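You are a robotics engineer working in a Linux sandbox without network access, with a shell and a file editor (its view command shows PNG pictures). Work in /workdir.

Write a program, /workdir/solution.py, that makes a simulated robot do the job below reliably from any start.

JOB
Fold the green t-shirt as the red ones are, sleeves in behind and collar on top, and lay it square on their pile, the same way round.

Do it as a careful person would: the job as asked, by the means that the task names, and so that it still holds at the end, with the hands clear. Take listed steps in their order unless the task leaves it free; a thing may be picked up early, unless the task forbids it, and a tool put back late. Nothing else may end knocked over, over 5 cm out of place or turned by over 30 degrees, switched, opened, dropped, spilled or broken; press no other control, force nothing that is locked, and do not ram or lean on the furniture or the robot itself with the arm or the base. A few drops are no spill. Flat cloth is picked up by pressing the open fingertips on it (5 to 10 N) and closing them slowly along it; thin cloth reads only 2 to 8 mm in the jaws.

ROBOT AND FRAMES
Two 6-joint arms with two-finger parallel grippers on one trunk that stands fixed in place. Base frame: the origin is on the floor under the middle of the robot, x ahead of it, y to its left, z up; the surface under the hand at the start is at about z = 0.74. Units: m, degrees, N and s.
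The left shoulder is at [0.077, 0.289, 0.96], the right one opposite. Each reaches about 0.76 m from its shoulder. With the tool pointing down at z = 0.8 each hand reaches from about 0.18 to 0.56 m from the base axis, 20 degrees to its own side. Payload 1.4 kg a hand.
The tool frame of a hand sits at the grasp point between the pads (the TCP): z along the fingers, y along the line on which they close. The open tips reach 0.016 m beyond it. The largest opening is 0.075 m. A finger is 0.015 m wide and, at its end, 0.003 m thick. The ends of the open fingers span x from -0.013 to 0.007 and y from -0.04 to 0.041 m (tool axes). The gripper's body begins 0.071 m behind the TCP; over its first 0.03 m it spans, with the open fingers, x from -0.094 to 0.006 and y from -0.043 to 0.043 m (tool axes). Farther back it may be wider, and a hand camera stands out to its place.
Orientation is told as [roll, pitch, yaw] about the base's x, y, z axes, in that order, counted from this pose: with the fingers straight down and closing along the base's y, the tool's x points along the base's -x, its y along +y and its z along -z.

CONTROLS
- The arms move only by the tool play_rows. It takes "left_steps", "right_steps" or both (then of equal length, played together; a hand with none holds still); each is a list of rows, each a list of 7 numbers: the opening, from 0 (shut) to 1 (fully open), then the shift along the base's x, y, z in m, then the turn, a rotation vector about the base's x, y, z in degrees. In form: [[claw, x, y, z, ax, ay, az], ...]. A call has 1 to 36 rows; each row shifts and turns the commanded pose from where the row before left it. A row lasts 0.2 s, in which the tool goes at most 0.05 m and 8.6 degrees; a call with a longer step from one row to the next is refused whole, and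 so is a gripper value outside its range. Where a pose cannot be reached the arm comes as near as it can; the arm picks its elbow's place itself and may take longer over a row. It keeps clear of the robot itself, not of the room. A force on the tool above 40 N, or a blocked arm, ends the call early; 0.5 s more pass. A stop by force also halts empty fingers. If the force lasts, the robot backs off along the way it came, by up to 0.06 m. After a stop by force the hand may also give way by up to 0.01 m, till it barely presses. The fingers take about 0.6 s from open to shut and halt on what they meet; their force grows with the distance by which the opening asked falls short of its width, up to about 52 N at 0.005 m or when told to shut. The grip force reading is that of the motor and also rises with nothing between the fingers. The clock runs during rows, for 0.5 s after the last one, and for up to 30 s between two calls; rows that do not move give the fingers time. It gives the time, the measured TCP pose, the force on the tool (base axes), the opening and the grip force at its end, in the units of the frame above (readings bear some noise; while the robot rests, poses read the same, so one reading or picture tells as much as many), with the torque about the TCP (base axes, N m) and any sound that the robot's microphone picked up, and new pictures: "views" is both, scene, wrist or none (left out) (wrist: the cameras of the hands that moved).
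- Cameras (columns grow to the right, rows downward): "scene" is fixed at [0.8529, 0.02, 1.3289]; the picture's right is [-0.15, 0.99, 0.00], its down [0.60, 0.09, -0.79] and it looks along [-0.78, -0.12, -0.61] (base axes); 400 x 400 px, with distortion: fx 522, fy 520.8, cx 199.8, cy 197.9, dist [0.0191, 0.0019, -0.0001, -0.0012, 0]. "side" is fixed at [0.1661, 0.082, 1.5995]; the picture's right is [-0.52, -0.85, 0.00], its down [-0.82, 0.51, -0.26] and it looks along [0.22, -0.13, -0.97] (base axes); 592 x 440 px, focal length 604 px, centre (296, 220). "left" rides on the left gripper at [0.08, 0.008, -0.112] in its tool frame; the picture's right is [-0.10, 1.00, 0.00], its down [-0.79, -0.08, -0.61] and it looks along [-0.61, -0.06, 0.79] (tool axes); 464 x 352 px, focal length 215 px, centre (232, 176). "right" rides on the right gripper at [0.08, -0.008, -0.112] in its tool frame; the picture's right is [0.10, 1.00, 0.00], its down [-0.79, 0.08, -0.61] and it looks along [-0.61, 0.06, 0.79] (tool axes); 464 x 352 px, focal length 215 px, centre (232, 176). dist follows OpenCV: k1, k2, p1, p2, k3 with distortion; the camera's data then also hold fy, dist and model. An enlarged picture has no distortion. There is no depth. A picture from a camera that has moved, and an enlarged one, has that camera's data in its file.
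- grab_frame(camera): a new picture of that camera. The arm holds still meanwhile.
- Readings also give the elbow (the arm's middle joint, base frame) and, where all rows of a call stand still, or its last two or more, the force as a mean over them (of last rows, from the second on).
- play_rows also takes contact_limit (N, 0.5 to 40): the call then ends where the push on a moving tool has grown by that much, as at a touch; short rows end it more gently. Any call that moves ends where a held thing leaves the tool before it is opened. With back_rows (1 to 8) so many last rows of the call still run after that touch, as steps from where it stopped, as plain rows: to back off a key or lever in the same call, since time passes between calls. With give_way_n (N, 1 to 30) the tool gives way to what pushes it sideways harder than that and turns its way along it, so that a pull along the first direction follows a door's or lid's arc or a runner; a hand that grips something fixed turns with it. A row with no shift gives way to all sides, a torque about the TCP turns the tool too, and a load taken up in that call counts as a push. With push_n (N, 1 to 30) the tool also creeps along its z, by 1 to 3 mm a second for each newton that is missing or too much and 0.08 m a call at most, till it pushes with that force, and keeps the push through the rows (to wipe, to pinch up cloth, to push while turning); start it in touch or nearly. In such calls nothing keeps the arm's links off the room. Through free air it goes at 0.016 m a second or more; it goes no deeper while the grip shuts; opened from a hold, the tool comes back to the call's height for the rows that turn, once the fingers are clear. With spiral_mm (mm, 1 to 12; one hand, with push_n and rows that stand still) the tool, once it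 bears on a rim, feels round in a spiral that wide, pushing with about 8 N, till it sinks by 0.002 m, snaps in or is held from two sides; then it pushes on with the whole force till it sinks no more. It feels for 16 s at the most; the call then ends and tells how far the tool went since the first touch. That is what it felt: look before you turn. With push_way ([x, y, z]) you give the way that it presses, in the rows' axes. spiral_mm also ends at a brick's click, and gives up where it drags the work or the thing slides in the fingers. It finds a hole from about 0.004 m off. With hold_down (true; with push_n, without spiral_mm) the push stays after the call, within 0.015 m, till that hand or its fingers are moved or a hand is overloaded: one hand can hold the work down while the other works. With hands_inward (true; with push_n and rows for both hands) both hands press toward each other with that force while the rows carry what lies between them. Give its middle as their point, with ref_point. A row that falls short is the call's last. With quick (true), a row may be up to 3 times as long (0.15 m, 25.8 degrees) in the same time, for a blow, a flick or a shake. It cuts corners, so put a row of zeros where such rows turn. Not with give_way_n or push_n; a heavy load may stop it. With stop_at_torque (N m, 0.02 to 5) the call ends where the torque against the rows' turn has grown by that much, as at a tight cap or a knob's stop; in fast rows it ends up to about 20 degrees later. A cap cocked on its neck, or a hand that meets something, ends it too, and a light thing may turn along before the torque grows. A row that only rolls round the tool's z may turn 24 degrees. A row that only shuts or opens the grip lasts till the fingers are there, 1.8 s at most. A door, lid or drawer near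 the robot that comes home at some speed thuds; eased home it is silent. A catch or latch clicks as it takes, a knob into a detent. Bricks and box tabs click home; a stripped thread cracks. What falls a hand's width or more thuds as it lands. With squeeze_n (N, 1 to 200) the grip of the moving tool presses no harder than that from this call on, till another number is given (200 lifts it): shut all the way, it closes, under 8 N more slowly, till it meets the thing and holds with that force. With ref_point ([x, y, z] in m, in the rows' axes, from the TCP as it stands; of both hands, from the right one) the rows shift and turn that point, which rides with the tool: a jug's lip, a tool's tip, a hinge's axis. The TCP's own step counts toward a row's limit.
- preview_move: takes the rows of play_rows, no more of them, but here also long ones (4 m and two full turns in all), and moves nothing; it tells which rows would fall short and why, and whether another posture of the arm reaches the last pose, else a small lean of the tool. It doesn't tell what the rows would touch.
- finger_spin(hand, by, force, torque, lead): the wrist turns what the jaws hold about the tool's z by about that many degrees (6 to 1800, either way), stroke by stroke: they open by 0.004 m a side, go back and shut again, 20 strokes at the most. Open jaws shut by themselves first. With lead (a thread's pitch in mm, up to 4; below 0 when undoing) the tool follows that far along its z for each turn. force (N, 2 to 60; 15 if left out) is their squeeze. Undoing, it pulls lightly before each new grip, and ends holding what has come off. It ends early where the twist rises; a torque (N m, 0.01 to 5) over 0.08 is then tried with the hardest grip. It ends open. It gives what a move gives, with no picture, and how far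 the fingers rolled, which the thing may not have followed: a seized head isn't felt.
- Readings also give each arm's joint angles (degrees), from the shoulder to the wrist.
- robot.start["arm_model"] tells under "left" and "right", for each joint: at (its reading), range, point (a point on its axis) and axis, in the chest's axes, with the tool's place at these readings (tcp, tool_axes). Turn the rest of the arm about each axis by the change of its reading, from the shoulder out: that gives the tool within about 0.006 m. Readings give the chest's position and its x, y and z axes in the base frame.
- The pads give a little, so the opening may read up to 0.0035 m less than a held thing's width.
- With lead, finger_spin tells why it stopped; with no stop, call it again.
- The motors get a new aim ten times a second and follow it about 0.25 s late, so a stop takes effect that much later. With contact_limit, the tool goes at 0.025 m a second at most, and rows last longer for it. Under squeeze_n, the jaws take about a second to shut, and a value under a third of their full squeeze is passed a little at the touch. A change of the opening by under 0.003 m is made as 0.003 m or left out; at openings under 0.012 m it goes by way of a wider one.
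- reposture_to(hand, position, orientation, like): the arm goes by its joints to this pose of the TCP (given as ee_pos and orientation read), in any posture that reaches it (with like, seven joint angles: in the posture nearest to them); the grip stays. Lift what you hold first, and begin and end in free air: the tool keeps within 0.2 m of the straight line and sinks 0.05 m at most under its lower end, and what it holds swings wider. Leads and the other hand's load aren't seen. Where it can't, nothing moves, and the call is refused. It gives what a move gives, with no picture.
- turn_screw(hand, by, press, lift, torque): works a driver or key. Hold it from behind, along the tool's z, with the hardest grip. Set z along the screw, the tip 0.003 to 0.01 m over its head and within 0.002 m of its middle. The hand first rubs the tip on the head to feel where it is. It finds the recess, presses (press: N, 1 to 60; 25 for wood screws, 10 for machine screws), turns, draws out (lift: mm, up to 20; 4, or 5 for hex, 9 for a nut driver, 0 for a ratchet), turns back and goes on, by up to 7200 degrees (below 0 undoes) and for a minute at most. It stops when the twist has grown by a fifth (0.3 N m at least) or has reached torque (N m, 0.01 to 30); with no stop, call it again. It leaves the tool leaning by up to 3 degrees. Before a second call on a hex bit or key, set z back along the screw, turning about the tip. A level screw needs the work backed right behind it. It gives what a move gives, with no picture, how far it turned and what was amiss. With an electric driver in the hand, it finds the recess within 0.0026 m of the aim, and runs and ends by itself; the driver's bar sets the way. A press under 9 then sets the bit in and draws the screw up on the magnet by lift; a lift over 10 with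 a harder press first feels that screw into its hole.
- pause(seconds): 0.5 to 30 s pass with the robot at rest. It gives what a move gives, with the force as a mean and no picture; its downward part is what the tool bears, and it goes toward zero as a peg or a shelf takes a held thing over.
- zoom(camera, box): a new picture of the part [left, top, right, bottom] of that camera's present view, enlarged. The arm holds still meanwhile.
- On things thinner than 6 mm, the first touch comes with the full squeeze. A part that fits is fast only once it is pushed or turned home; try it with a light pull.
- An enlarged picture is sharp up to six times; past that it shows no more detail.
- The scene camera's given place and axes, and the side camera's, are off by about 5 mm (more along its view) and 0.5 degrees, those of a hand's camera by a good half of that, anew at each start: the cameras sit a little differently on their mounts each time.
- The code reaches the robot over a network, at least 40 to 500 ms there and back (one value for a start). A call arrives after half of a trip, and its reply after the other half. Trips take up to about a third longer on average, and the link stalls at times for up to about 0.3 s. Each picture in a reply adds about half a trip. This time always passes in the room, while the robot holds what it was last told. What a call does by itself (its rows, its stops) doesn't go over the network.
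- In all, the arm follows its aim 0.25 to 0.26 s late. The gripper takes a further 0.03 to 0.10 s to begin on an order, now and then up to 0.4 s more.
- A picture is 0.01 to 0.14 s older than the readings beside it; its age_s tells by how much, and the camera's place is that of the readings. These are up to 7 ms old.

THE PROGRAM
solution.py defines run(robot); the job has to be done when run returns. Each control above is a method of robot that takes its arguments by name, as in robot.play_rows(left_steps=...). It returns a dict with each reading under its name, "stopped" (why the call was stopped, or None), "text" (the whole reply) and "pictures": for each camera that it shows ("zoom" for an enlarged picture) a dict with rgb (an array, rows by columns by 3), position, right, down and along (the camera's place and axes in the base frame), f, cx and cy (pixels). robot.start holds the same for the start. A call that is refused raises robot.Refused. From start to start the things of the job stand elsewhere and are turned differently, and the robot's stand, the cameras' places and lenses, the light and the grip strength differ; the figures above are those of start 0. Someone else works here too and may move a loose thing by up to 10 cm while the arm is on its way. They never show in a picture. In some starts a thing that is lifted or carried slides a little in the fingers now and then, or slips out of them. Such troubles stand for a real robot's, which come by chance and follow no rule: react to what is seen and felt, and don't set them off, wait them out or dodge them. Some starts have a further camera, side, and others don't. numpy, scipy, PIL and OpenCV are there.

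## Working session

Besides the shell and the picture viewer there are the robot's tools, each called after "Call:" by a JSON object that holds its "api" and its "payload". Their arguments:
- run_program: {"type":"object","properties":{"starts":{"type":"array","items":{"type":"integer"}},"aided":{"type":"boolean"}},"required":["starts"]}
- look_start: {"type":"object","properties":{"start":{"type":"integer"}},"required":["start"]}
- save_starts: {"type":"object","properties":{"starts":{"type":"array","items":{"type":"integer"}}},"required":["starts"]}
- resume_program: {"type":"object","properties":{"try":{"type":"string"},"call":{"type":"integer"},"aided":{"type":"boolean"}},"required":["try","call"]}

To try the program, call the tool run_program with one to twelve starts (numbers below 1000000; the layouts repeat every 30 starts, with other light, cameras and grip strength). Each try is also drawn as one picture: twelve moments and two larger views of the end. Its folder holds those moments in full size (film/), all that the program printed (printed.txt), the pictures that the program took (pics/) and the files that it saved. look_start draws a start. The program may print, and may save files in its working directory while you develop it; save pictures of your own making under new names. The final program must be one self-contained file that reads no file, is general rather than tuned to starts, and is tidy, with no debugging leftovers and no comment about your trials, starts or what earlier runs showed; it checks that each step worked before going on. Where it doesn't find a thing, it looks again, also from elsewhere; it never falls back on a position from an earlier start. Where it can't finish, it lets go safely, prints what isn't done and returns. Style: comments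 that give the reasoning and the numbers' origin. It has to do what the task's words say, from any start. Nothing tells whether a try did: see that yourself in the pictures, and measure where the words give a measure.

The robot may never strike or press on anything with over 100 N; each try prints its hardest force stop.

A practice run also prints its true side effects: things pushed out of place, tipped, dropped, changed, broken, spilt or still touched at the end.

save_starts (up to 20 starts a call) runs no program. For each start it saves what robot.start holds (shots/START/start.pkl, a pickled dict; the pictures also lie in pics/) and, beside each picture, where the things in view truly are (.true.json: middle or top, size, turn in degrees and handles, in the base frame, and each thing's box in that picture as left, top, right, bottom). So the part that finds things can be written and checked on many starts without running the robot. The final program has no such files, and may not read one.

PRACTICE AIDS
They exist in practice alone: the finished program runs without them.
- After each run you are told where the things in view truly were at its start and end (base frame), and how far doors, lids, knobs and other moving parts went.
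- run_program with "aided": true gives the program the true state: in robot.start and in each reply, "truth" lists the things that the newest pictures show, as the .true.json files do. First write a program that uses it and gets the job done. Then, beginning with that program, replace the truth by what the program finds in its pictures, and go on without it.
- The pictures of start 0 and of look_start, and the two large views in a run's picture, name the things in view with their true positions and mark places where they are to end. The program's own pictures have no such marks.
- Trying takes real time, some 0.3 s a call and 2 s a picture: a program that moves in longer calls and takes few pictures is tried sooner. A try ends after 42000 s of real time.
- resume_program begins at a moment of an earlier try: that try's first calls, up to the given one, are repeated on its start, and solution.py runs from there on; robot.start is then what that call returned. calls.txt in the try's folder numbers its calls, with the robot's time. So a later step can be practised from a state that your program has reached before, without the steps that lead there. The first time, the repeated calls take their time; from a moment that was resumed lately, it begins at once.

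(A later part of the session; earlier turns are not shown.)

```bash
cd /workdir && cat src/e_work.py
```

```text
# ---------------------------------------------------------------- the work place

# Postures for the first look round: high, low and far, with the wrist turned
# each way, so that every joint's offset shows. They keep within 0.47 m of the
# robot's middle, since walls aren't known yet, and the hands 0.25 m apart.
LOOK_ROUND = np.array([
    [22, 10, 89, 79, 90, 6], [18, 24, 80, 70, 90, 30], [4, 10, 70, 85, 70, 100], [4, 30, 60, 86, 90, 110],
    [-10, 25, 70, 80, 65, 90], [-22, 8, 88, 82, 90, 35], [0, -11, 91, 80, 90, 0], [8, 40, 56, 60, 90, 0],
    [15, 22, 94, 60, 100, -35], [20, 10, 70, 85, 110, -70], [10, 20, 65, 85, 120, -90], [10, 30, 60, 86, 90, -110],
    [-15, 23, 76, 72, 90, -40], [20, 5, 88, 84, 90, 20]], float)
PRESS = 7           # N on the cloth, the middle of what the task names
HOVER = 0.08        # the fingertips travel this high, clear of a heap
OPENING = 0.4       # 30 mm, which gathers a small fold and not a bunch
UPRIGHT = (0, 0)
PILE_TOP = TABLE + 0.042
PILE_FACE = TABLE + 0.032    # the height at which the upper shirt is widest
# Ways to leave the cloth, row by row: the share of the drawing off, and the rise. The jaws open in the first two.
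LIFT_OFF = [(0, 0.001), (0, 0.002), (0.15, 0.004), (0.6, 0.012), (1, 0.035), (1, 0.07), (1, 0.11)]
STROKE = [(0, 0), (0, 0), (0.1, 0), (0.55, -0.002), (1, -0.002), (1.45, 0), (1.85, 0.006), (2.15, 0.03), (2.15, 0.07), (2.15, 0.11)]


class Outlooks:
    """The postures from which a hand can look at the table, to choose from."""

    def __init__(self, rig, hand, sample):
        self.rig, self.hand, shapes = rig, hand, []
        for out, z in itertools.product((0.2, 0.28, 0.36, 0.44, 0.52), (0.92, 0.99, 1.06, 1.13)):
            q = rig.reach(hand, at(SHOULDER[hand] + [out, 0, 0], z), 0)
            wrists = [(90, 0), (90, 45), (90, -45), (90, 90), (90, -90), (65, 90), (115, -90), (45, 90), (135, -90)]
            shapes += [np.r_[0, q[1:4], wrist] for wrist in wrists if q is not None]
        p0, R0 = forward(hand, sample.q)
        poses = [forward(hand, q) for q in shapes]
        C = np.array([p + R @ R0.T @ (sample.C - p0) for p, R in poses]) - SHOULDER[hand]
        R = np.array([R @ R0.T @ sample.R for _, R in poses])
        swings = np.arange(-90, 71, 10)
        self.q = np.vstack([np.add(shapes, [swing, 0, 0, 0, 0, 0]) for swing in swings])
        self.C = np.vstack([C @ rz(-SIDE[hand] * swing).T for swing in swings]) + SHOULDER[hand]
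        self.R = np.vstack([rz(-SIDE[hand] * swing) @ R for swing in swings])
        self.K = sample.K
        self.free = cv2.erode(cv2.fillPoly(np.ones_like(sample.free), [View.GRIPPER], 0), disc(14), borderValue=0)

    def best(self, xy, have, other):
        """The posture that adds most to how well the points are seen, and how well that is."""
        sight = np.c_[xy, np.full(len(xy), TABLE)] - self.C[:, None]
        h = sight @ self.R @ self.K.T
        u, v = np.moveaxis((h[..., :2] / np.maximum(h[..., 2:], 0.01)).astype(int), -1, 0)
        well = self.free[v.clip(0, len(self.free) - 1), u.clip(0, self.free.shape[1] - 1)] * (h[..., 2] > 0)
        well = np.maximum(have, well * (0.5 + 0.5 / (1 + 2 * (sight[..., :2]**2).sum(2) / sight[..., 2]**2)))
        travel = np.abs(self.q - self.rig.aim[self.hand]).max(1)
        for k in np.argsort(travel / 3000 - well.mean(1)):
            if self.rig.allowed(self.hand, self.q[k]) and gap({self.hand: self.q[k], OTHER[self.hand]: other}) > 0.1:
                return self.q[k], well[k]
        raise Trouble("no place to look from")


class Bench:
    """The robot at its table: looking, pinching and carrying."""

    def __init__(self, robot):
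        self.rig = Rig(robot)
        self.misses = 0     # pinches in a row that have failed

    def look_round(self):
        """Calibrates the arms and finds the table, the pile and the shirt."""
        rig = self.rig
        rig.reset(dict.fromkeys(HANDS, LOOK_ROUND[0]))
        views = []
        for q in LOOK_ROUND:
            rig.move({hand: [q] for hand in HANDS}, 0.45, dict.fromkeys(HANDS, OPENING), rest=1)
            views += [rig.view(hand) for hand in HANDS]
        count = rig.calibrate(views + [rig.view(name) for name in ("scene", "side") if name in rig.robot.start["pictures"]])
        self.size_up(views)
        # The look round keeps close to the robot, and may miss the table's end beyond the pile.
        self.outlooks = {hand: Outlooks(rig, hand, next(v for v in views if v.camera == hand)) for hand in HANDS}
        beyond = Box(self.pile.centre, 0, (0.45, 0.55)) if self.pile else Box(self.table.centre, self.table.yaw, self.table.size + 0.3)
        views += self.views_of(area(beyond, 0.08), HANDS)
        self.size_up(views)
        if self.pile is None:
            raise Trouble("the pile of red shirts is nowhere to be seen")
        corners = self.table.corners()
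        low, high = np.maximum(corners.min(0) - 0.1, (-0.1, -0.95)), np.minimum(corners.max(0) + 0.1, (0.95, 0.8))
        self.grid = Grid((low + high) / 2, (high - low) / 2, 0.003)
        self.top = TopView(views, self.grid, slant=1)
        trace("room", count, rig.shift, vars(self.table), vars(self.pile), views=views, x=rig.calibration.x, table=self.table, pile=self.pile)

    def size_up(self, views):
        rig = self.rig
        self.table = find_table(views)
        self.pile = find_pile(views, Grid((0.5, 0), (0.6, 1), 0.004), PILE_FACE)
        rig.block, rig.walls = self.pile and (self.pile, PILE_TOP), []
        # A wall may stand at any side of the table but those which the robot reaches over.
        for k in range(4):
            normal = way(self.table.yaw + 90 * k)
            point = self.table.centre - normal * self.table.size[k % 2] / 2
            if min((SHOULDER[hand][:2] - point) @ normal for hand in HANDS) > 0.2:
                rig.walls.append((point, normal))

    def touch_table(self, hands):
        """Pictures leave the fingertips' height some millimetres in doubt; a touch settles it."""
        rig, spots = self.rig, {}
        xy = self.grid.xy[::8, ::8].reshape(-1, 2).astype(float)
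        room = np.minimum(self.table.depth(xy), -self.pile.depth(xy))
        room = np.minimum(room, norm(xy - self.top.outline.mean(0)) - 0.17)
        for hand in hands:
            merit = np.minimum(room, 0.12) - 0.3 * norm(xy - SHOULDER[hand][:2] - [0.33, -0.08 * SIDE[hand]])
            for k in np.argsort(-merit)[:40:4]:
                found = self.plan({hand: Grip(xy[k], heading(xy[k] - SHOULDER[hand][:2]), 30)}, {hand: [(at(xy[k], TABLE + HOVER), 0, UPRIGHT)]})
                if found and room[k] > 0.03:
                    spots.update(found)
                    break
        if len(spots) == 2 and gap({hand: spot.above(0) for hand, spot in spots.items()}) < 0.06:
            for hand in hands:
                self.touch_table([hand])
        elif spots:
            rig.travel({**self.idle(), **{hand: spot.above(HOVER) for hand, spot in spots.items()}})
            rig.move({hand: [spot.above(0.025)] for hand, spot in spots.items()})
            rig.move({hand: [spot.above(-0.018)] for hand, spot in spots.items()}, 0.025, rest=1)
            for hand, spot in spots.items():
                miss = rig.tip(hand)[2] - rig.tip(hand, spot.above(0))[2]
                trace("touch", hand, spot.xy, spot.tilt, miss)
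                rig.shift[hand][2] -= np.clip(miss, -0.015, 0.015)
            rig.move({hand: [spot.above(HOVER)] for hand, spot in spots.items()}, 0.35)

    def views_of(self, xy, hands):
        """Pictures from where the points xy are seen best."""
        rig, views, well = self.rig, [], np.zeros(len(xy))
        for _ in range(3):
            postures = dict(rig.aim, **{hand: PARKED for hand in hands})
            for hand in sorted(hands, key=lambda hand: norm(xy.mean(0) - SHOULDER[hand][:2])):
                postures[hand], well = self.outlooks[hand].best(xy, well, postures[OTHER[hand]])
            rig.travel({hand: postures[hand] for hand in hands}, dict.fromkeys(hands, OPENING), rest=1)
            views += [rig.view(hand) for hand in hands]
            if (well > 0).mean() > 0.95:
                break
        return views

    def look(self, xy, hands=HANDS, z=TABLE + 0.003, tag="look", whole=True):
        """A top view of the shirt, which is expected about the points xy.
        With `whole`, the hands go on to where its outline leaves their pictures."""
        views = self.views_of(xy[self.table.depth(xy) > -0.05], hands)
        top = TopView(views, self.grid, z)
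        if whole and top.area < 0.005:
            views += self.views_of(area(self.table, 0.12), HANDS)
            top = TopView(views, self.grid, z)
        if whole and len(top.unseen()) > 4:
            views += self.views_of(np.vstack([top.unseen()[::3], top.rim[::12]]), HANDS)
            top = TopView(views, self.grid, z)
        trace(tag, len(views), round(top.area, 4), views=views, outline=top.outline, z=z, tips={h: self.rig.tip(h) for h in HANDS})
        self.top = top
        return top

    def spots(self, hand, grip):
        """The ways in which a hand can stand for a grip, best first. The tilt is across the
        closing line, so that both tips lie on the cloth; beyond 40 degrees the camera would too."""
        out, found = heading(grip.xy - SHOULDER[hand][:2]), []
        for turn, half in itertools.product(np.linspace(-grip.stray, grip.stray, 2 * math.ceil(grip.stray / 15) + 1), (-180, 0, 180)):
            yaw = out + wrap(grip.yaw + turn - out, 180) + half
            if abs(yaw - out) > grip.wrist or grip.tilt and abs(wrap(yaw - grip.yaw)) > 90:
                continue
            tilt, _ = self.rig.least_tilt(hand, at(grip.xy, grip.z + 0.02), lambda tilt: stance(yaw, tilt * way(yaw)), grip.tilt, 40)
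            if tilt is not None:
                spot = Spot(self.rig, hand, grip, yaw, tilt + 2 * (tilt > grip.tilt), abs(turn) + tilt)
                found += [spot] * spot.possible()
        return sorted(found, key=lambda spot: spot.cost)

    def route(self, spot, stations):
        """Postures for stations, each a point, a turn since the pinch and a lean."""
        return [self.rig.reach(spot.hand, point, spot.yaw + turn, lean) for point, turn, lean in stations]

    def idle(self):
        """Where each arm waits while the other works: swung aside, unless it holds something."""
        rig = self.rig
        return {hand: rig.aim[hand] if rig.holds(hand) else
                next((q for q in (PARKED - [swing, 0, 0, 0, 0, 0] for swing in (35, 20)) if rig.allowed(hand, q)), PARKED) for hand in HANDS}

    def plan(self, grips, stations):
        """Spots for the grips from which the hands can go through their stations, or None."""
        options = []
        for hand, grip in grips.items():
            if self.table.depth(grip.xy) < 0.012:
                return None
            options.append([])
            for spot in self.spots(hand, grip)[:14]:
                route = self.route(spot, stations[hand])
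                if any(q is None for q in route):
                    continue
                point, turn, _ = stations[hand][-1]
                twist = max(0, abs(spot.yaw + turn - heading(point - SHOULDER[hand])) - WRIST_TURN)
                options[-1].append((spot.cost + grip.strict * twist, spot, [spot.above(HOVER), spot.above(0), *route]))
        for choice in sorted(itertools.product(*options), key=lambda choice: sum(cost for cost, _, _ in choice))[:80]:
            routes = {spot.hand: route for _, spot, route in choice}
            over = {**self.idle(), **{hand: route[0] for hand, route in routes.items()}}
            if gap(over) > CLEAR and self.rig.keep_clear(routes, over):
                return {spot.hand: spot for _, spot, _ in choice}
        return None

    def hover(self, spots):
        """Goes over the spots and moves them to where the hands' own cameras now show the cloth."""
        rig = self.rig
        rig.travel({**self.idle(), **{hand: spot.above(HOVER) for hand, spot in spots.items()}},
                   {hand: spot.grip.opening for hand, spot in spots.items()}, rest=1)
        views = {hand: rig.view(hand) for hand in spots}
        drifts = {hand: self.top.drift(views[hand], spot.xy) for hand, spot in spots.items()}
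        trace("hover", drifts, {h: rig.lag(h) for h in spots}, views=list(views.values()), marks=[s.xy for s in spots.values()], outline=self.top.outline)
        for hand, (shift, differs) in drifts.items():
            # With the hand far off its aim, the way down could end in a blow.
            if not rig.arrives(hand):
                raise Trouble("a hand doesn't get over the cloth")
            # From so close by, the edges of a thick fold or a heap seem some centimetres out of
            # place. If a second look from above found the cloth there again, that is the reason.
            thick, unlike = self.top.z > TABLE + 0.01, max(norm(shift) / 0.025, differs / 0.12)
            if unlike > 1 + 0.6 * thick + self.misses:
                raise Miss("the cloth isn't where it was seen")
            if unlike < 1 and not thick:
                spots[hand] = spots[hand].moved(shift)

    def pinch(self, spots):
        """Presses the open fingertips on the cloth and closes them slowly along it."""
        rig, rows = self.rig, {}
        self.hover(spots)
        for hand, spot in spots.items():
            # The last steps are short, since a touch at more than 3 cm/s is a knock.
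            rows[hand] = [spot.above(height) for height in (0.05, 0.028, 0.015, 0.007, 0.002, -0.002)]
            push = strain(hand, rows[hand][-1], [0, 0, -PRESS])
            rows[hand] += [rows[hand][-1] + share * push for share in [0.2, 0.5, *np.linspace(0.75, 1.1, 7)]]
        closing = np.r_[[1] * 9, 0.75, 0.5, 0.25, 0, 0, 0]
        rig.play(rows, {hand: closing * spot.grip.opening for hand, spot in spots.items()})
        trace("pinched", {h: (rig.tip(h), s.xy, round(s.yaw), float(s.tilt), float(rig.width(h))) for h, s in spots.items()})
        # Over 15 mm is more than all the shirt's layers, so that something else is in the jaws.
        if not all(spot.grip.least <= rig.width(hand) < 0.015 for hand, spot in spots.items()):
            rig.play({hand: [spot.above(height) for height in (0, 0, 0.002, 0.006, 0.02, 0.05, HOVER)] for hand, spot in spots.items()},
                     {hand: spot.grip.opening for hand, spot in spots.items()})
            raise Miss("the fingers missed the cloth")

    def carry(self, spots, stations, speed):
        self.rig.move({hand: self.route(spot, stations[hand]) for hand, spot in spots.items()}, speed)

    def let_go(self, spots, stations, away, stroking=()):
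        """Opens at the last station, then draws the fingers off by `away` and up.
        Hands that are `stroking` first go on low, which draws the cloth flat."""
        ways = {hand: STROKE if hand in stroking else LIFT_OFF for hand in spots}
        rows, most = {}, max(map(len, ways.values()))
        for hand, spot in spots.items():
            point, turn, lean = stations[hand][-1]
            rows[hand] = [self.rig.aim[hand]]
            for share, rise in (ways[hand] + ways[hand][-1:] * most)[:most]:
                # The drawing off is given up where it would take the hand out of its room.
                fits = [q for q in self.route(spot, [(point + at(away * share * k, rise), turn, lean) for k in (1, 0)])
                        if q is not None and np.abs(q - rows[hand][-1]).max() < 22]
                rows[hand].append(fits[0] if fits else rows[hand][-1])
        count = next((n for n in (most, most - 1) if self.rig.keep_clear({hand: route[1:n + 1] for hand, route in rows.items()})), most - 2)
        self.rig.play({hand: route[1:count + 1] for hand, route in rows.items()}, {hand: spot.grip.opening for hand, spot in spots.items()})

    def stand_back(self):
        """Sets down whatever is held and parks both arms, however they were left.
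        A move that is refused doesn't keep the others from being made."""
        rig = self.rig
        drops = {hand: min(0, TABLE + 0.09 - rig.tip(hand)[2]) for hand in HANDS if rig.holds(hand)}
        with suppress(rig.robot.Refused):
            if drops:
                rig.shove(drops)
        with suppress(rig.robot.Refused):
            rig.shove(dict.fromkeys(HANDS, 0.005), 0.6)
            rig.shove({hand: max(0, TABLE + 0.16 - rig.tip(hand)[2]) for hand in HANDS})
        for hand in sorted(HANDS, key=lambda hand: -rig.tip(hand)[2]):
            with suppress(rig.robot.Refused):
                rig.reset({hand: PARKED})


class Grip:
    """A place to pinch, with the fingers closing across `yaw` or up to `stray` off that.
    `strict` says how bad it is if the wrist can't turn all the way with the cloth."""

    def __init__(self, xy, yaw, stray=90, z=TABLE, opening=OPENING, strict=0.5, tilt=0, least=0.001):
        self.xy, self.yaw, self.stray, self.z, self.opening, self.strict, self.tilt = xy, yaw, stray, z, opening, strict, tilt
        self.least = least
        self.wrist = 180 if tilt else WRIST_TURN + 5


class Spot:
    """A grip with the hand's stance over it."""

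    def __init__(self, rig, hand, grip, yaw, tilt, cost):
        self.rig, self.hand, self.grip, self.xy, self.yaw, self.tilt, self.cost = rig, hand, grip, grip.xy, yaw, tilt, cost

    def above(self, height):
        """The posture with the tips' lower corner (10 mm off their middle) so high above the point."""
        p = at(self.xy, self.grip.z + height + 0.01 * math.sin(math.radians(self.tilt)))
        most = self.tilt if height <= 0.02 else self.tilt + 12
        return self.rig.least_tilt(self.hand, p, lambda tilt: stance(self.yaw, tilt * way(self.yaw)), self.tilt, most)[1]

    def possible(self):
        return all(self.above(height) is not None for height in (0, -0.02, 0.02, 0.028, 0.05, HOVER))

    def moved(self, shift):
        """This spot shifted, as far as the arm can follow."""
        for share, more in itertools.product((1, 0.5), (0, 5)):
            spot = Spot(self.rig, self.hand, self.grip, self.yaw, self.tilt + more, self.cost)
            spot.xy = self.xy + share * shift
            if spot.possible():
                return spot
        return self
```

```bash
cd /workdir && cat src/a_arm.py src/c_rig.py
```

```text
import itertools
import math
import re
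from contextlib import suppress

import cv2
import numpy as np
from scipy.ndimage import gaussian_filter1d
from scipy.spatial.transform import Rotation

TABLE = 0.74        # height of the table top, as the task gives it
HANDS = ("left", "right")
SIDE = {"left": 1, "right": -1}
OTHER = {"left": "right", "right": "left"}


class Trouble(Exception):
    """A step did not work; the text says which."""


class Miss(Trouble):
    """The cloth was not taken up. It lies as it did, and the hands are above it."""


# ---------------------------------------------------------------- geometry

def rx(deg):
    c, s = math.cos(math.radians(deg)), math.sin(math.radians(deg))
    return np.array([[1, 0, 0], [0, c, -s], [0, s, c]])


def ry(deg):
    c, s = math.cos(math.radians(deg)), math.sin(math.radians(deg))
    return np.array([[c, 0, s], [0, 1, 0], [-s, 0, c]])


def rz(deg):
    c, s = math.cos(math.radians(deg)), math.sin(math.radians(deg))
    return np.array([[c, -s, 0], [s, c, 0], [0, 0, 1]])


def turned(points, deg):
    """Points in the plane, turned about the origin."""
    return np.asarray(points, float) @ rz(deg)[:2, :2].T


def heading(v):
    return math.degrees(math.atan2(v[1], v[0]))


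def way(deg):
    return turned([1, 0], deg)


def wrap(deg, period=360):
    return (deg + period / 2) % period - period / 2


def norm(v):
    return np.linalg.norm(v, axis=-1)


def unit(v):
    return v / (norm(v)[..., None] + 1e-12)


def at(xy, z):
    return np.array([xy[0], xy[1], z])


# ---------------------------------------------------------------- the arms
# Link sizes and joint ranges are those of robot.start["arm_model"], with its
# empty third joint left out. Both arms are alike but for the joints' signs.

LOW = np.array([-148, -88, 2, -88, 2, -118])
HIGH = np.array([173, 118, 175, 88, 178, 118])
UPPER_ARM = 0.264
FOREARM = np.array([0.245, 0, 0.06])
WRIST = 0.074
TOOL = np.array([0.044, 0, 0.1663])     # from the wrist's centre to the TCP
FLANGE = np.array([[0, 0, 1], [0, 1, 0], [-1, 0, 0]])
TIP = np.array([-0.003, 0, 0.016])      # from the TCP to the middle of the fingertips
CAMERA = np.array([0.08, 0, -0.112])    # from the TCP to the hand's camera
DOWN = np.diag([-1, 1, -1])             # tool axes with the fingers straight down
SHOULDER = {hand: np.array([0.06, 0.3 * SIDE[hand], 0.96]) for hand in HANDS}


def chain(hand, q):
    """Shoulder, elbow, both wrist joints and TCP, and the tool's axes."""
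    R = rz(-SIDE[hand] * q[0])
    shoulder = SHOULDER[hand] + 0.02 * R[:, 0]
    R = R @ ry(q[1])
    elbow = shoulder + UPPER_ARM * R[:, 2]
    R = R @ ry(q[2] - 90)
    wrist = elbow + R @ FOREARM
    R = R @ ry(q[3])
    centre = wrist + WRIST * R[:, 0]
    R = R @ rz(SIDE[hand] * (q[4] - 90)) @ rx(-SIDE[hand] * q[5]) @ FLANGE
    return np.array([shoulder, elbow, wrist, centre, centre + R @ TOOL]), R


def forward(hand, q):
    joints, R = chain(hand, q)
    return joints[-1], R


def inverse(hand, p, R):
    """Joint angles (elbow up) for a tool pose; None where the arm is too short."""
    w = p - R @ TOOL - SHOULDER[hand]
    azimuth = heading(w)
    M = rz(-azimuth) @ R @ FLANGE.T
    pitch = (math.atan2(-M[2, 0], M[0, 0]) + math.pi / 2) % math.tau - math.pi / 2
    out = math.hypot(w[0], w[1]) - 0.02 - WRIST * math.cos(pitch)
    up = w[2] + WRIST * math.sin(pitch)
    d, fore = math.hypot(out, up), math.hypot(*FOREARM)
    if not 0.03 < d < UPPER_ARM + fore:
        return None
    lift = math.atan2(out, up) - math.acos((UPPER_ARM**2 + d * d - fore**2) / (2 * UPPER_ARM * d))
    bend = math.acos((d * d - UPPER_ARM**2 - fore**2) / (2 * UPPER_ARM * fore))
    bend += math.atan2(FOREARM[2], FOREARM[0])
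    s = SIDE[hand]
    return np.degrees([-s * math.radians(azimuth), lift, bend, pitch - lift - bend + math.pi / 2,
                       math.pi / 2 + s * math.asin(max(-1, min(1, M[1, 0]))),
                       -s * math.atan2(-M[1, 2], M[1, 1])])


def lever(hand, q):
    """How hard the arm's own weight turns each joint, about 1 at full stretch."""
    (shoulder, elbow, wrist, _, tcp), R = chain(hand, q)
    out = rz(-SIDE[hand] * q[0])[:, 0]
    mass = tcp - R @ [0.044, 0, 0.09]
    return np.array([0, (mass + 0.5 * elbow - 1.5 * shoulder) @ out / 0.5, (mass - elbow) @ out / 0.3,
                     (mass - wrist) @ out / 0.15, math.cos(math.radians(q[4])), 0])


# Balls (tool axes, radius) round the fingers, the housing and the camera.
GRIPPER_BALLS = np.array([
    [0, 0, 0.01, 0.02], [0, 0.035, -0.045, 0.018], [0, -0.035, -0.045, 0.018], [-0.044, 0, -0.11, 0.054],
    [-0.005, 0.045, -0.09, 0.02], [-0.005, -0.045, -0.09, 0.02], [-0.085, 0.045, -0.095, 0.011],
    [-0.085, -0.045, -0.095, 0.011], [0.085, 0, -0.12, 0.025]])


def body(hand, q):
    """Balls (centres, radii) that cover the gripper, the wrist, the arm back to
    the shoulder and, last, the motor that stands out from the wrist."""
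    (shoulder, elbow, wrist, centre, tcp), R = chain(hand, q)
    motor = centre + 0.065 * rz(-SIDE[hand] * q[0]) @ ry(q[1] + q[2] + q[3] - 90)[:, 2]
    arm = [centre, *np.linspace(wrist, elbow, 5), *np.linspace(elbow, shoulder, 5)[1:], motor]
    return np.vstack([tcp + GRIPPER_BALLS[:, :3] @ R.T, arm]), np.r_[GRIPPER_BALLS[:, 3], [0.06] * 10, 0.028]


def gap(postures):
    """The least distance between the two arms."""
    (a, a_radii), (b, b_radii) = (body(hand, postures[hand]) for hand in HANDS)
    return (norm(a[:, None] - b) - a_radii[:, None] - b_radii).min()


def strain(hand, q, force):
    """How far beyond q the motors must aim for the fingertips to push with `force`.
    The joints are springs: 80 N m a radian in the arm, 10 in the wrist."""
    def tip(q):
        p, R = forward(hand, q)
        return p + R @ TIP
    travel = np.array([tip(q + step) - tip(q) for step in np.eye(6) * 0.01]) / math.radians(0.01)
    return np.degrees(travel @ force / [80, 80, 80, 10, 10, 10])


# ---------------------------------------------------------------- moving

# The platform that bears the arms: its front, top and half width, and how far each ball
# of `body` must keep from it. These are the bounds at which preview_move objects.
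PLATFORM = np.array([0.175, 0.93, 0.45])
PLATFORM_MARGINS = np.array([0.025, 0, 0, 0.072, 0, 0, 0, 0, 0.016, 0.072, 0.05, 0.05, 0.05, 0])
WRIST_TURN = 105    # the last joint's range, less what its offset may take
CLEAR = 0.02        # the gap between the arms below which the robot may refuse to go on
PARKED = np.array([-5, -5, 95, 80, 90, 0], float)      # high, drawn in, before its own shoulder


def stance(yaw, lean):
    """Tool axes for fingers closing across `yaw`, their tips swung toward `lean` by its length in degrees."""
    return Rotation.from_rotvec([lean[1], -lean[0], 0], degrees=True).as_matrix() @ rz(yaw) @ DOWN


class Rig:
    """The robot with its calibration. Postures (q) are joint readings;
    poses are the true place of the fingertips and the tool's true axes."""

    def __init__(self, robot):
        self.robot, self.reply = robot, robot.start
        self.calibration = Calibration()
        self.shift = {hand: np.zeros(3) for hand in HANDS}
        self.aim = {hand: self.posture(hand) for hand in HANDS}     # what the motors were last told
        self.doubt = 0                                              # how far off that may be
        self.grip = {hand: float(self.width(hand) > 0.02) for hand in HANDS}
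        self.walls = []     # pairs of a point on the wall and its normal into the room
        self.block = None   # the pile's Box and the height of its top

    def posture(self, hand):
        return np.delete(self.reply[hand + "_joint angles"], 2)

    def width(self, hand):
        return self.reply[hand + "_gripper_width"]

    def holds(self, hand):
        """Shut fingers read 0 with nothing between them, and 1 mm or more with a single hem."""
        return self.grip[hand] == 0 and self.width(hand) > 0.0006

    def pose(self, hand, q=None):
        q = self.posture(hand) if q is None else q
        p, R = forward(hand, q + self.calibration.offset(hand, q))
        return p + R @ TIP + self.shift[hand], R

    def tip(self, hand, q=None):
        return self.pose(hand, q)[0]

    def allowed(self, hand, q):
        """Inside the joints' ranges, short of the straight elbow (where small steps
        swing the joints), off the robot's own platform, the table and the pile, and 3 cm off the walls."""
        if (q < LOW + 2.5).any() or (q > HIGH - 2.5).any() or q[2] < 33:
            return False
        centres, radii = body(hand, q)
        beyond = (np.c_[centres[:, 0], centres[:, 2], np.abs(centres[:, 1])] - PLATFORM)[:len(PLATFORM_MARGINS)]
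        beyond[8, 1] += 0.06    # the camera is let closer to the platform's top
        if (norm(beyond.clip(0)) + beyond.max(1).clip(None, 0) < PLATFORM_MARGINS).any():
            return False
        if (centres[3:, 2] - radii[3:]).min() < min(TABLE, centres[0, 2]):
            return False
        if self.block and ((self.block[0].depth(centres) > -radii) & (centres[:, 2] - radii < self.block[1]))[3:].any():
            return False
        return self.off_walls(centres, radii) > 0.03

    def off_walls(self, centres, radii):
        return min((((centres[:, :2] - point) @ normal - radii).min() for point, normal in self.walls), default=1)

    def solve(self, hand, p, R, bend=0):
        """The posture for a true pose, with the elbow at `bend` or more; or None."""
        q = inverse(hand, p - R @ TIP - self.shift[hand], R)
        if q is None:
            return None
        q = q - self.calibration.offset(hand, q)
        return q if q[2] >= bend and self.allowed(hand, q) else None

    def least_tilt(self, hand, p, axes, least, most, bend=0):
        """The least tilt for which `axes(tilt)` can be had at p, with its posture."""
        step = 8
        for tilt in np.r_[np.arange(least, most, step), most]:
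            q = self.solve(hand, p, axes(tilt), bend)
            if q is not None:
                while tilt > least and step > 1:
                    step /= 2
                    less = self.solve(hand, p, axes(tilt - step), bend)
                    tilt, q = (tilt, q) if less is None else (tilt - step, less)
                return tilt, q
        return None, None

    def reach(self, hand, p, yaw, lean=(0, 0)):
        """A posture for carrying, or None. `yaw` and `lean` are kept as far as the arm allows:
        far off the tips have to swing outward, and close to the robot inward. High up, where the
        hands move fast, the elbow stays bent if it can: a straight one makes friction read as force."""
        bends = (46, 0) if p[2] > TABLE + 0.2 else (0,)
        q = self.solve(hand, p, stance(yaw, lean), bends[0])
        if q is not None:
            return q
        out = heading(p - SHOULDER[hand])
        twist = np.clip(yaw - out, -WRIST_TURN, WRIST_TURN)
        for less, share, bend, most in itertools.product((0, 25), (1, 0.6, 0) if any(lean) else (0,), bends, (110, -30)):
            yaw, swing = out + twist - less * np.sign(twist), way(out) * np.sign(most)
            q = self.least_tilt(hand, p, lambda tilt: stance(yaw, np.multiply(lean, share) + tilt * swing), 0, abs(most), bend)[1]
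            if q is not None:
                return q
        return None

    def calibrate(self, views):
        count = self.calibration.fit(views)
        self.shift = {hand: self.calibration.shift(hand) for hand in HANDS}
        return count

    def view(self, camera):
        """A hand may go on moving for a second after its motors read at rest, and a picture
        is older than the place given with it. So it counts once the next shows the same."""
        picture = self.robot.grab_frame(camera=camera)["pictures"][camera]
        for _ in range(10 * (camera in HANDS)):
            before, picture = picture, self.robot.grab_frame(camera=camera)["pictures"][camera]
            if stir(before["rgb"], picture["rgb"]) < 0.5:
                break
            trace("moving", camera, stir(before["rgb"], picture["rgb"]))
        view = self.calibration.place(View(camera, picture, self.posture(camera) if camera in HANDS else None))
        for hand in set(HANDS) - {camera}:
            view.hide(*body(hand, self.posture(hand)))
        return view

    def rows(self, hand, postures, grips):
        poses = [forward(hand, q) for q in (self.aim[hand], *postures)]
        return [[float(grip), *(p1 - p0).tolist(), *Rotation.from_matrix(R1 @ R0.T).as_rotvec(degrees=True).tolist()]
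                for (p0, R0), (p1, R1), grip in zip(poses, poses[1:], grips)]

    def play(self, postures, grips=None):
        """Plays one row for each posture (hand -> list). Rows are steps, so one that falls short
        leaves the aim that much in doubt; past 12 mm in all, going on could end in a blow.
        A hand that has lost its cloth goes on; one that has met something does not."""
        count, first = len(next(iter(postures.values()))), 0
        grips = {hand: np.broadcast_to((grips or {}).get(hand, self.grip[hand]), count) for hand in postures}
        while first < count:
            last = min(first + 36, count)
            steps = {hand + "_steps": self.rows(hand, postures[hand][first:last], grips[hand][first:last]) for hand in postures}
            rows = np.vstack(list(steps.values()))
            length = max(norm(rows[:, 1:4]).max() / 0.0495, norm(rows[:, 4:]).max() / 8.5)
            if length > 3:
                raise Trouble("a step is too long")
            self.reply = self.robot.play_rows(quick=bool(length > 1), **steps)
            text, stopped = self.reply["text"], self.reply["stopped"]
            cut = re.search(r"(?:out of reach|stopped).*?row (\d+)", text)
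            first = first + max(1, int(cut[1])) if cut else last
            self.doubt += sum(float(short) + 0.002 for short in re.findall(r"short by ([\d.]+) m", text))
            for hand in postures:
                self.aim[hand] = self.posture(hand) if stopped else postures[hand][first - 1]
                self.grip[hand] = float(grips[hand][first - 1])
            if re.search("force|blocked", str(stopped)) or self.doubt > 0.012:
                raise Trouble("an arm was held up on its way")

    def reset(self, postures):
        """Sends the arms to postures outright and not in steps, so that their aim is known again."""
        for hand, q in postures.items():
            p, R = forward(hand, q)
            self.reply = self.robot.reposture_to(hand=hand, position=p.tolist(), like=np.insert(q, 2, 0).tolist(),
                                                 orientation=Rotation.from_matrix(R @ DOWN).as_euler("xyz", degrees=True).tolist())
            self.aim[hand] = self.posture(hand) if self.reply["stopped"] else q
            trace("reset", hand, self.posture(hand) - q)
        self.doubt = 0

    def shove(self, rises, grip=None):
        """Moves hands (hand -> m) straight up or down, from wherever they are."""
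        count = max(3, math.ceil(max(map(abs, rises.values())) / 0.02))
        self.grip.update({} if grip is None else dict.fromkeys(rises, grip))
        self.reply = self.robot.play_rows(**{hand + "_steps": [[self.grip[hand], 0, 0, float(rise) / count, 0, 0, 0]] * count
                                             for hand, rise in rises.items()})

    def lag(self, hand):
        """How far the fingertips are from where they were told to be."""
        return self.tip(hand, self.aim[hand]) - self.tip(hand)

    def arrives(self, hand):
        """In free air a hand ends within 6 mm of its aim, though at full stretch it may take a second more."""
        if norm(self.lag(hand)) > 0.011:
            self.reply = self.robot.pause(seconds=1)
        return norm(self.lag(hand)) < 0.016

    def spaced(self, routes, speed):
        """Routes (hand -> equally many postures) cut into rows at about `speed` m/s.
        The joints go straight from posture to posture, so they stay in their ranges."""
        if any(q is None for route in routes.values() for q in route):
            raise Trouble("a place on the way is out of reach")
        routes = {hand: np.array([self.aim[hand], *route]) for hand, route in routes.items()}
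        knots = np.arange(len(next(iter(routes.values()))))
        fine = np.linspace(0, knots[-1], 4 * knots[-1] + 1)
        rows = np.full(len(fine) - 1, 1e-4)
        for hand, route in routes.items():
            poses = [forward(hand, q) for q in np.array([np.interp(fine, knots, joint) for joint in route.T]).T]
            tips = np.array([p + R @ TIP for p, R in poses]) + self.shift[hand]
            shift, sinks = norm(np.diff(tips, axis=0)), -np.diff(tips[:, 2])
            # The last centimetres above the table go slowly, since a touch at over 3 cm/s is a knock.
            rows = np.maximum(rows, sinks / (0.2 * (0.03 + 3 * (tips[1:, 2] - TABLE - 0.005).clip(0))))
            turns = Rotation.from_matrix([R for _, R in poses])
            turn = np.degrees((turns[1:] * turns[:-1].inv()).magnitude())
            rows = np.maximum(rows, np.maximum(shift / (0.2 * speed), turn / min(20, max(8, 45 * speed))))
        clock = np.r_[0, np.cumsum(rows)]
        stops = np.interp(np.linspace(0, clock[-1], math.ceil(clock[-1]) + 1)[1:], clock, fine)
        return {hand: list(np.array([np.interp(stops, knots, joint) for joint in route.T]).T)
                for hand, route in routes.items()}

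    def move(self, routes, speed=0.24, grips=None, rest=0):
        self.play({hand: path + path[-1:] * rest for hand, path in self.spaced(routes, speed).items()}, grips)

    def keep_clear(self, routes, start=None):
        """Whether the arms keep clear of each other and of the walls along the routes."""
        def room(both):
            return min(gap(dict(zip(HANDS, both))), *(self.off_walls(*body(*arm)) for arm in zip(HANDS, both)))
        count = len(next(iter(routes.values())))
        start = dict(self.aim, **(start or {}))
        knots = np.stack([[start[hand], *routes.get(hand, [start[hand]] * count)] for hand in HANDS], 1)
        least = min(CLEAR, room(knots[0]) - 1e-6)
        return all(room(both) >= least for a, b in zip(knots, knots[1:])
                   for both in np.linspace(a, b, math.ceil(np.abs(b - a).max() / 12) + 1)[1:])

    def travel(self, goals, grips=None, rest=0):
        """Takes empty hands to postures: straight, one after the other, or by way of parking."""
        if self.doubt and not any(self.holds(hand) for hand in HANDS):
            self.reset(dict(self.aim))
        goals = dict(self.aim, **goals)
        ways = {}
        for hand, goal in goals.items():
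            here, halfway = self.aim[hand], [(self.aim[hand] + goal) / 2]
            ways[hand] = [halfway + [goal], [goal, goal], [here, goal]] + [[PARKED, goal]] * (not self.holds(hand))
        for picks in sorted(itertools.product(*(range(len(ways[hand])) for hand in HANDS)), key=sum):
            routes = {hand: ways[hand][pick] for hand, pick in zip(HANDS, picks)}
            routes = {hand: route for hand, route in routes.items() if np.abs(np.array(route) - self.aim[hand]).max() > 0}
            if not routes:
                return
            if self.keep_clear(routes):
                return self.move(routes, 0.45, grips, rest)
        raise Trouble("the arms are in each other's way")
```

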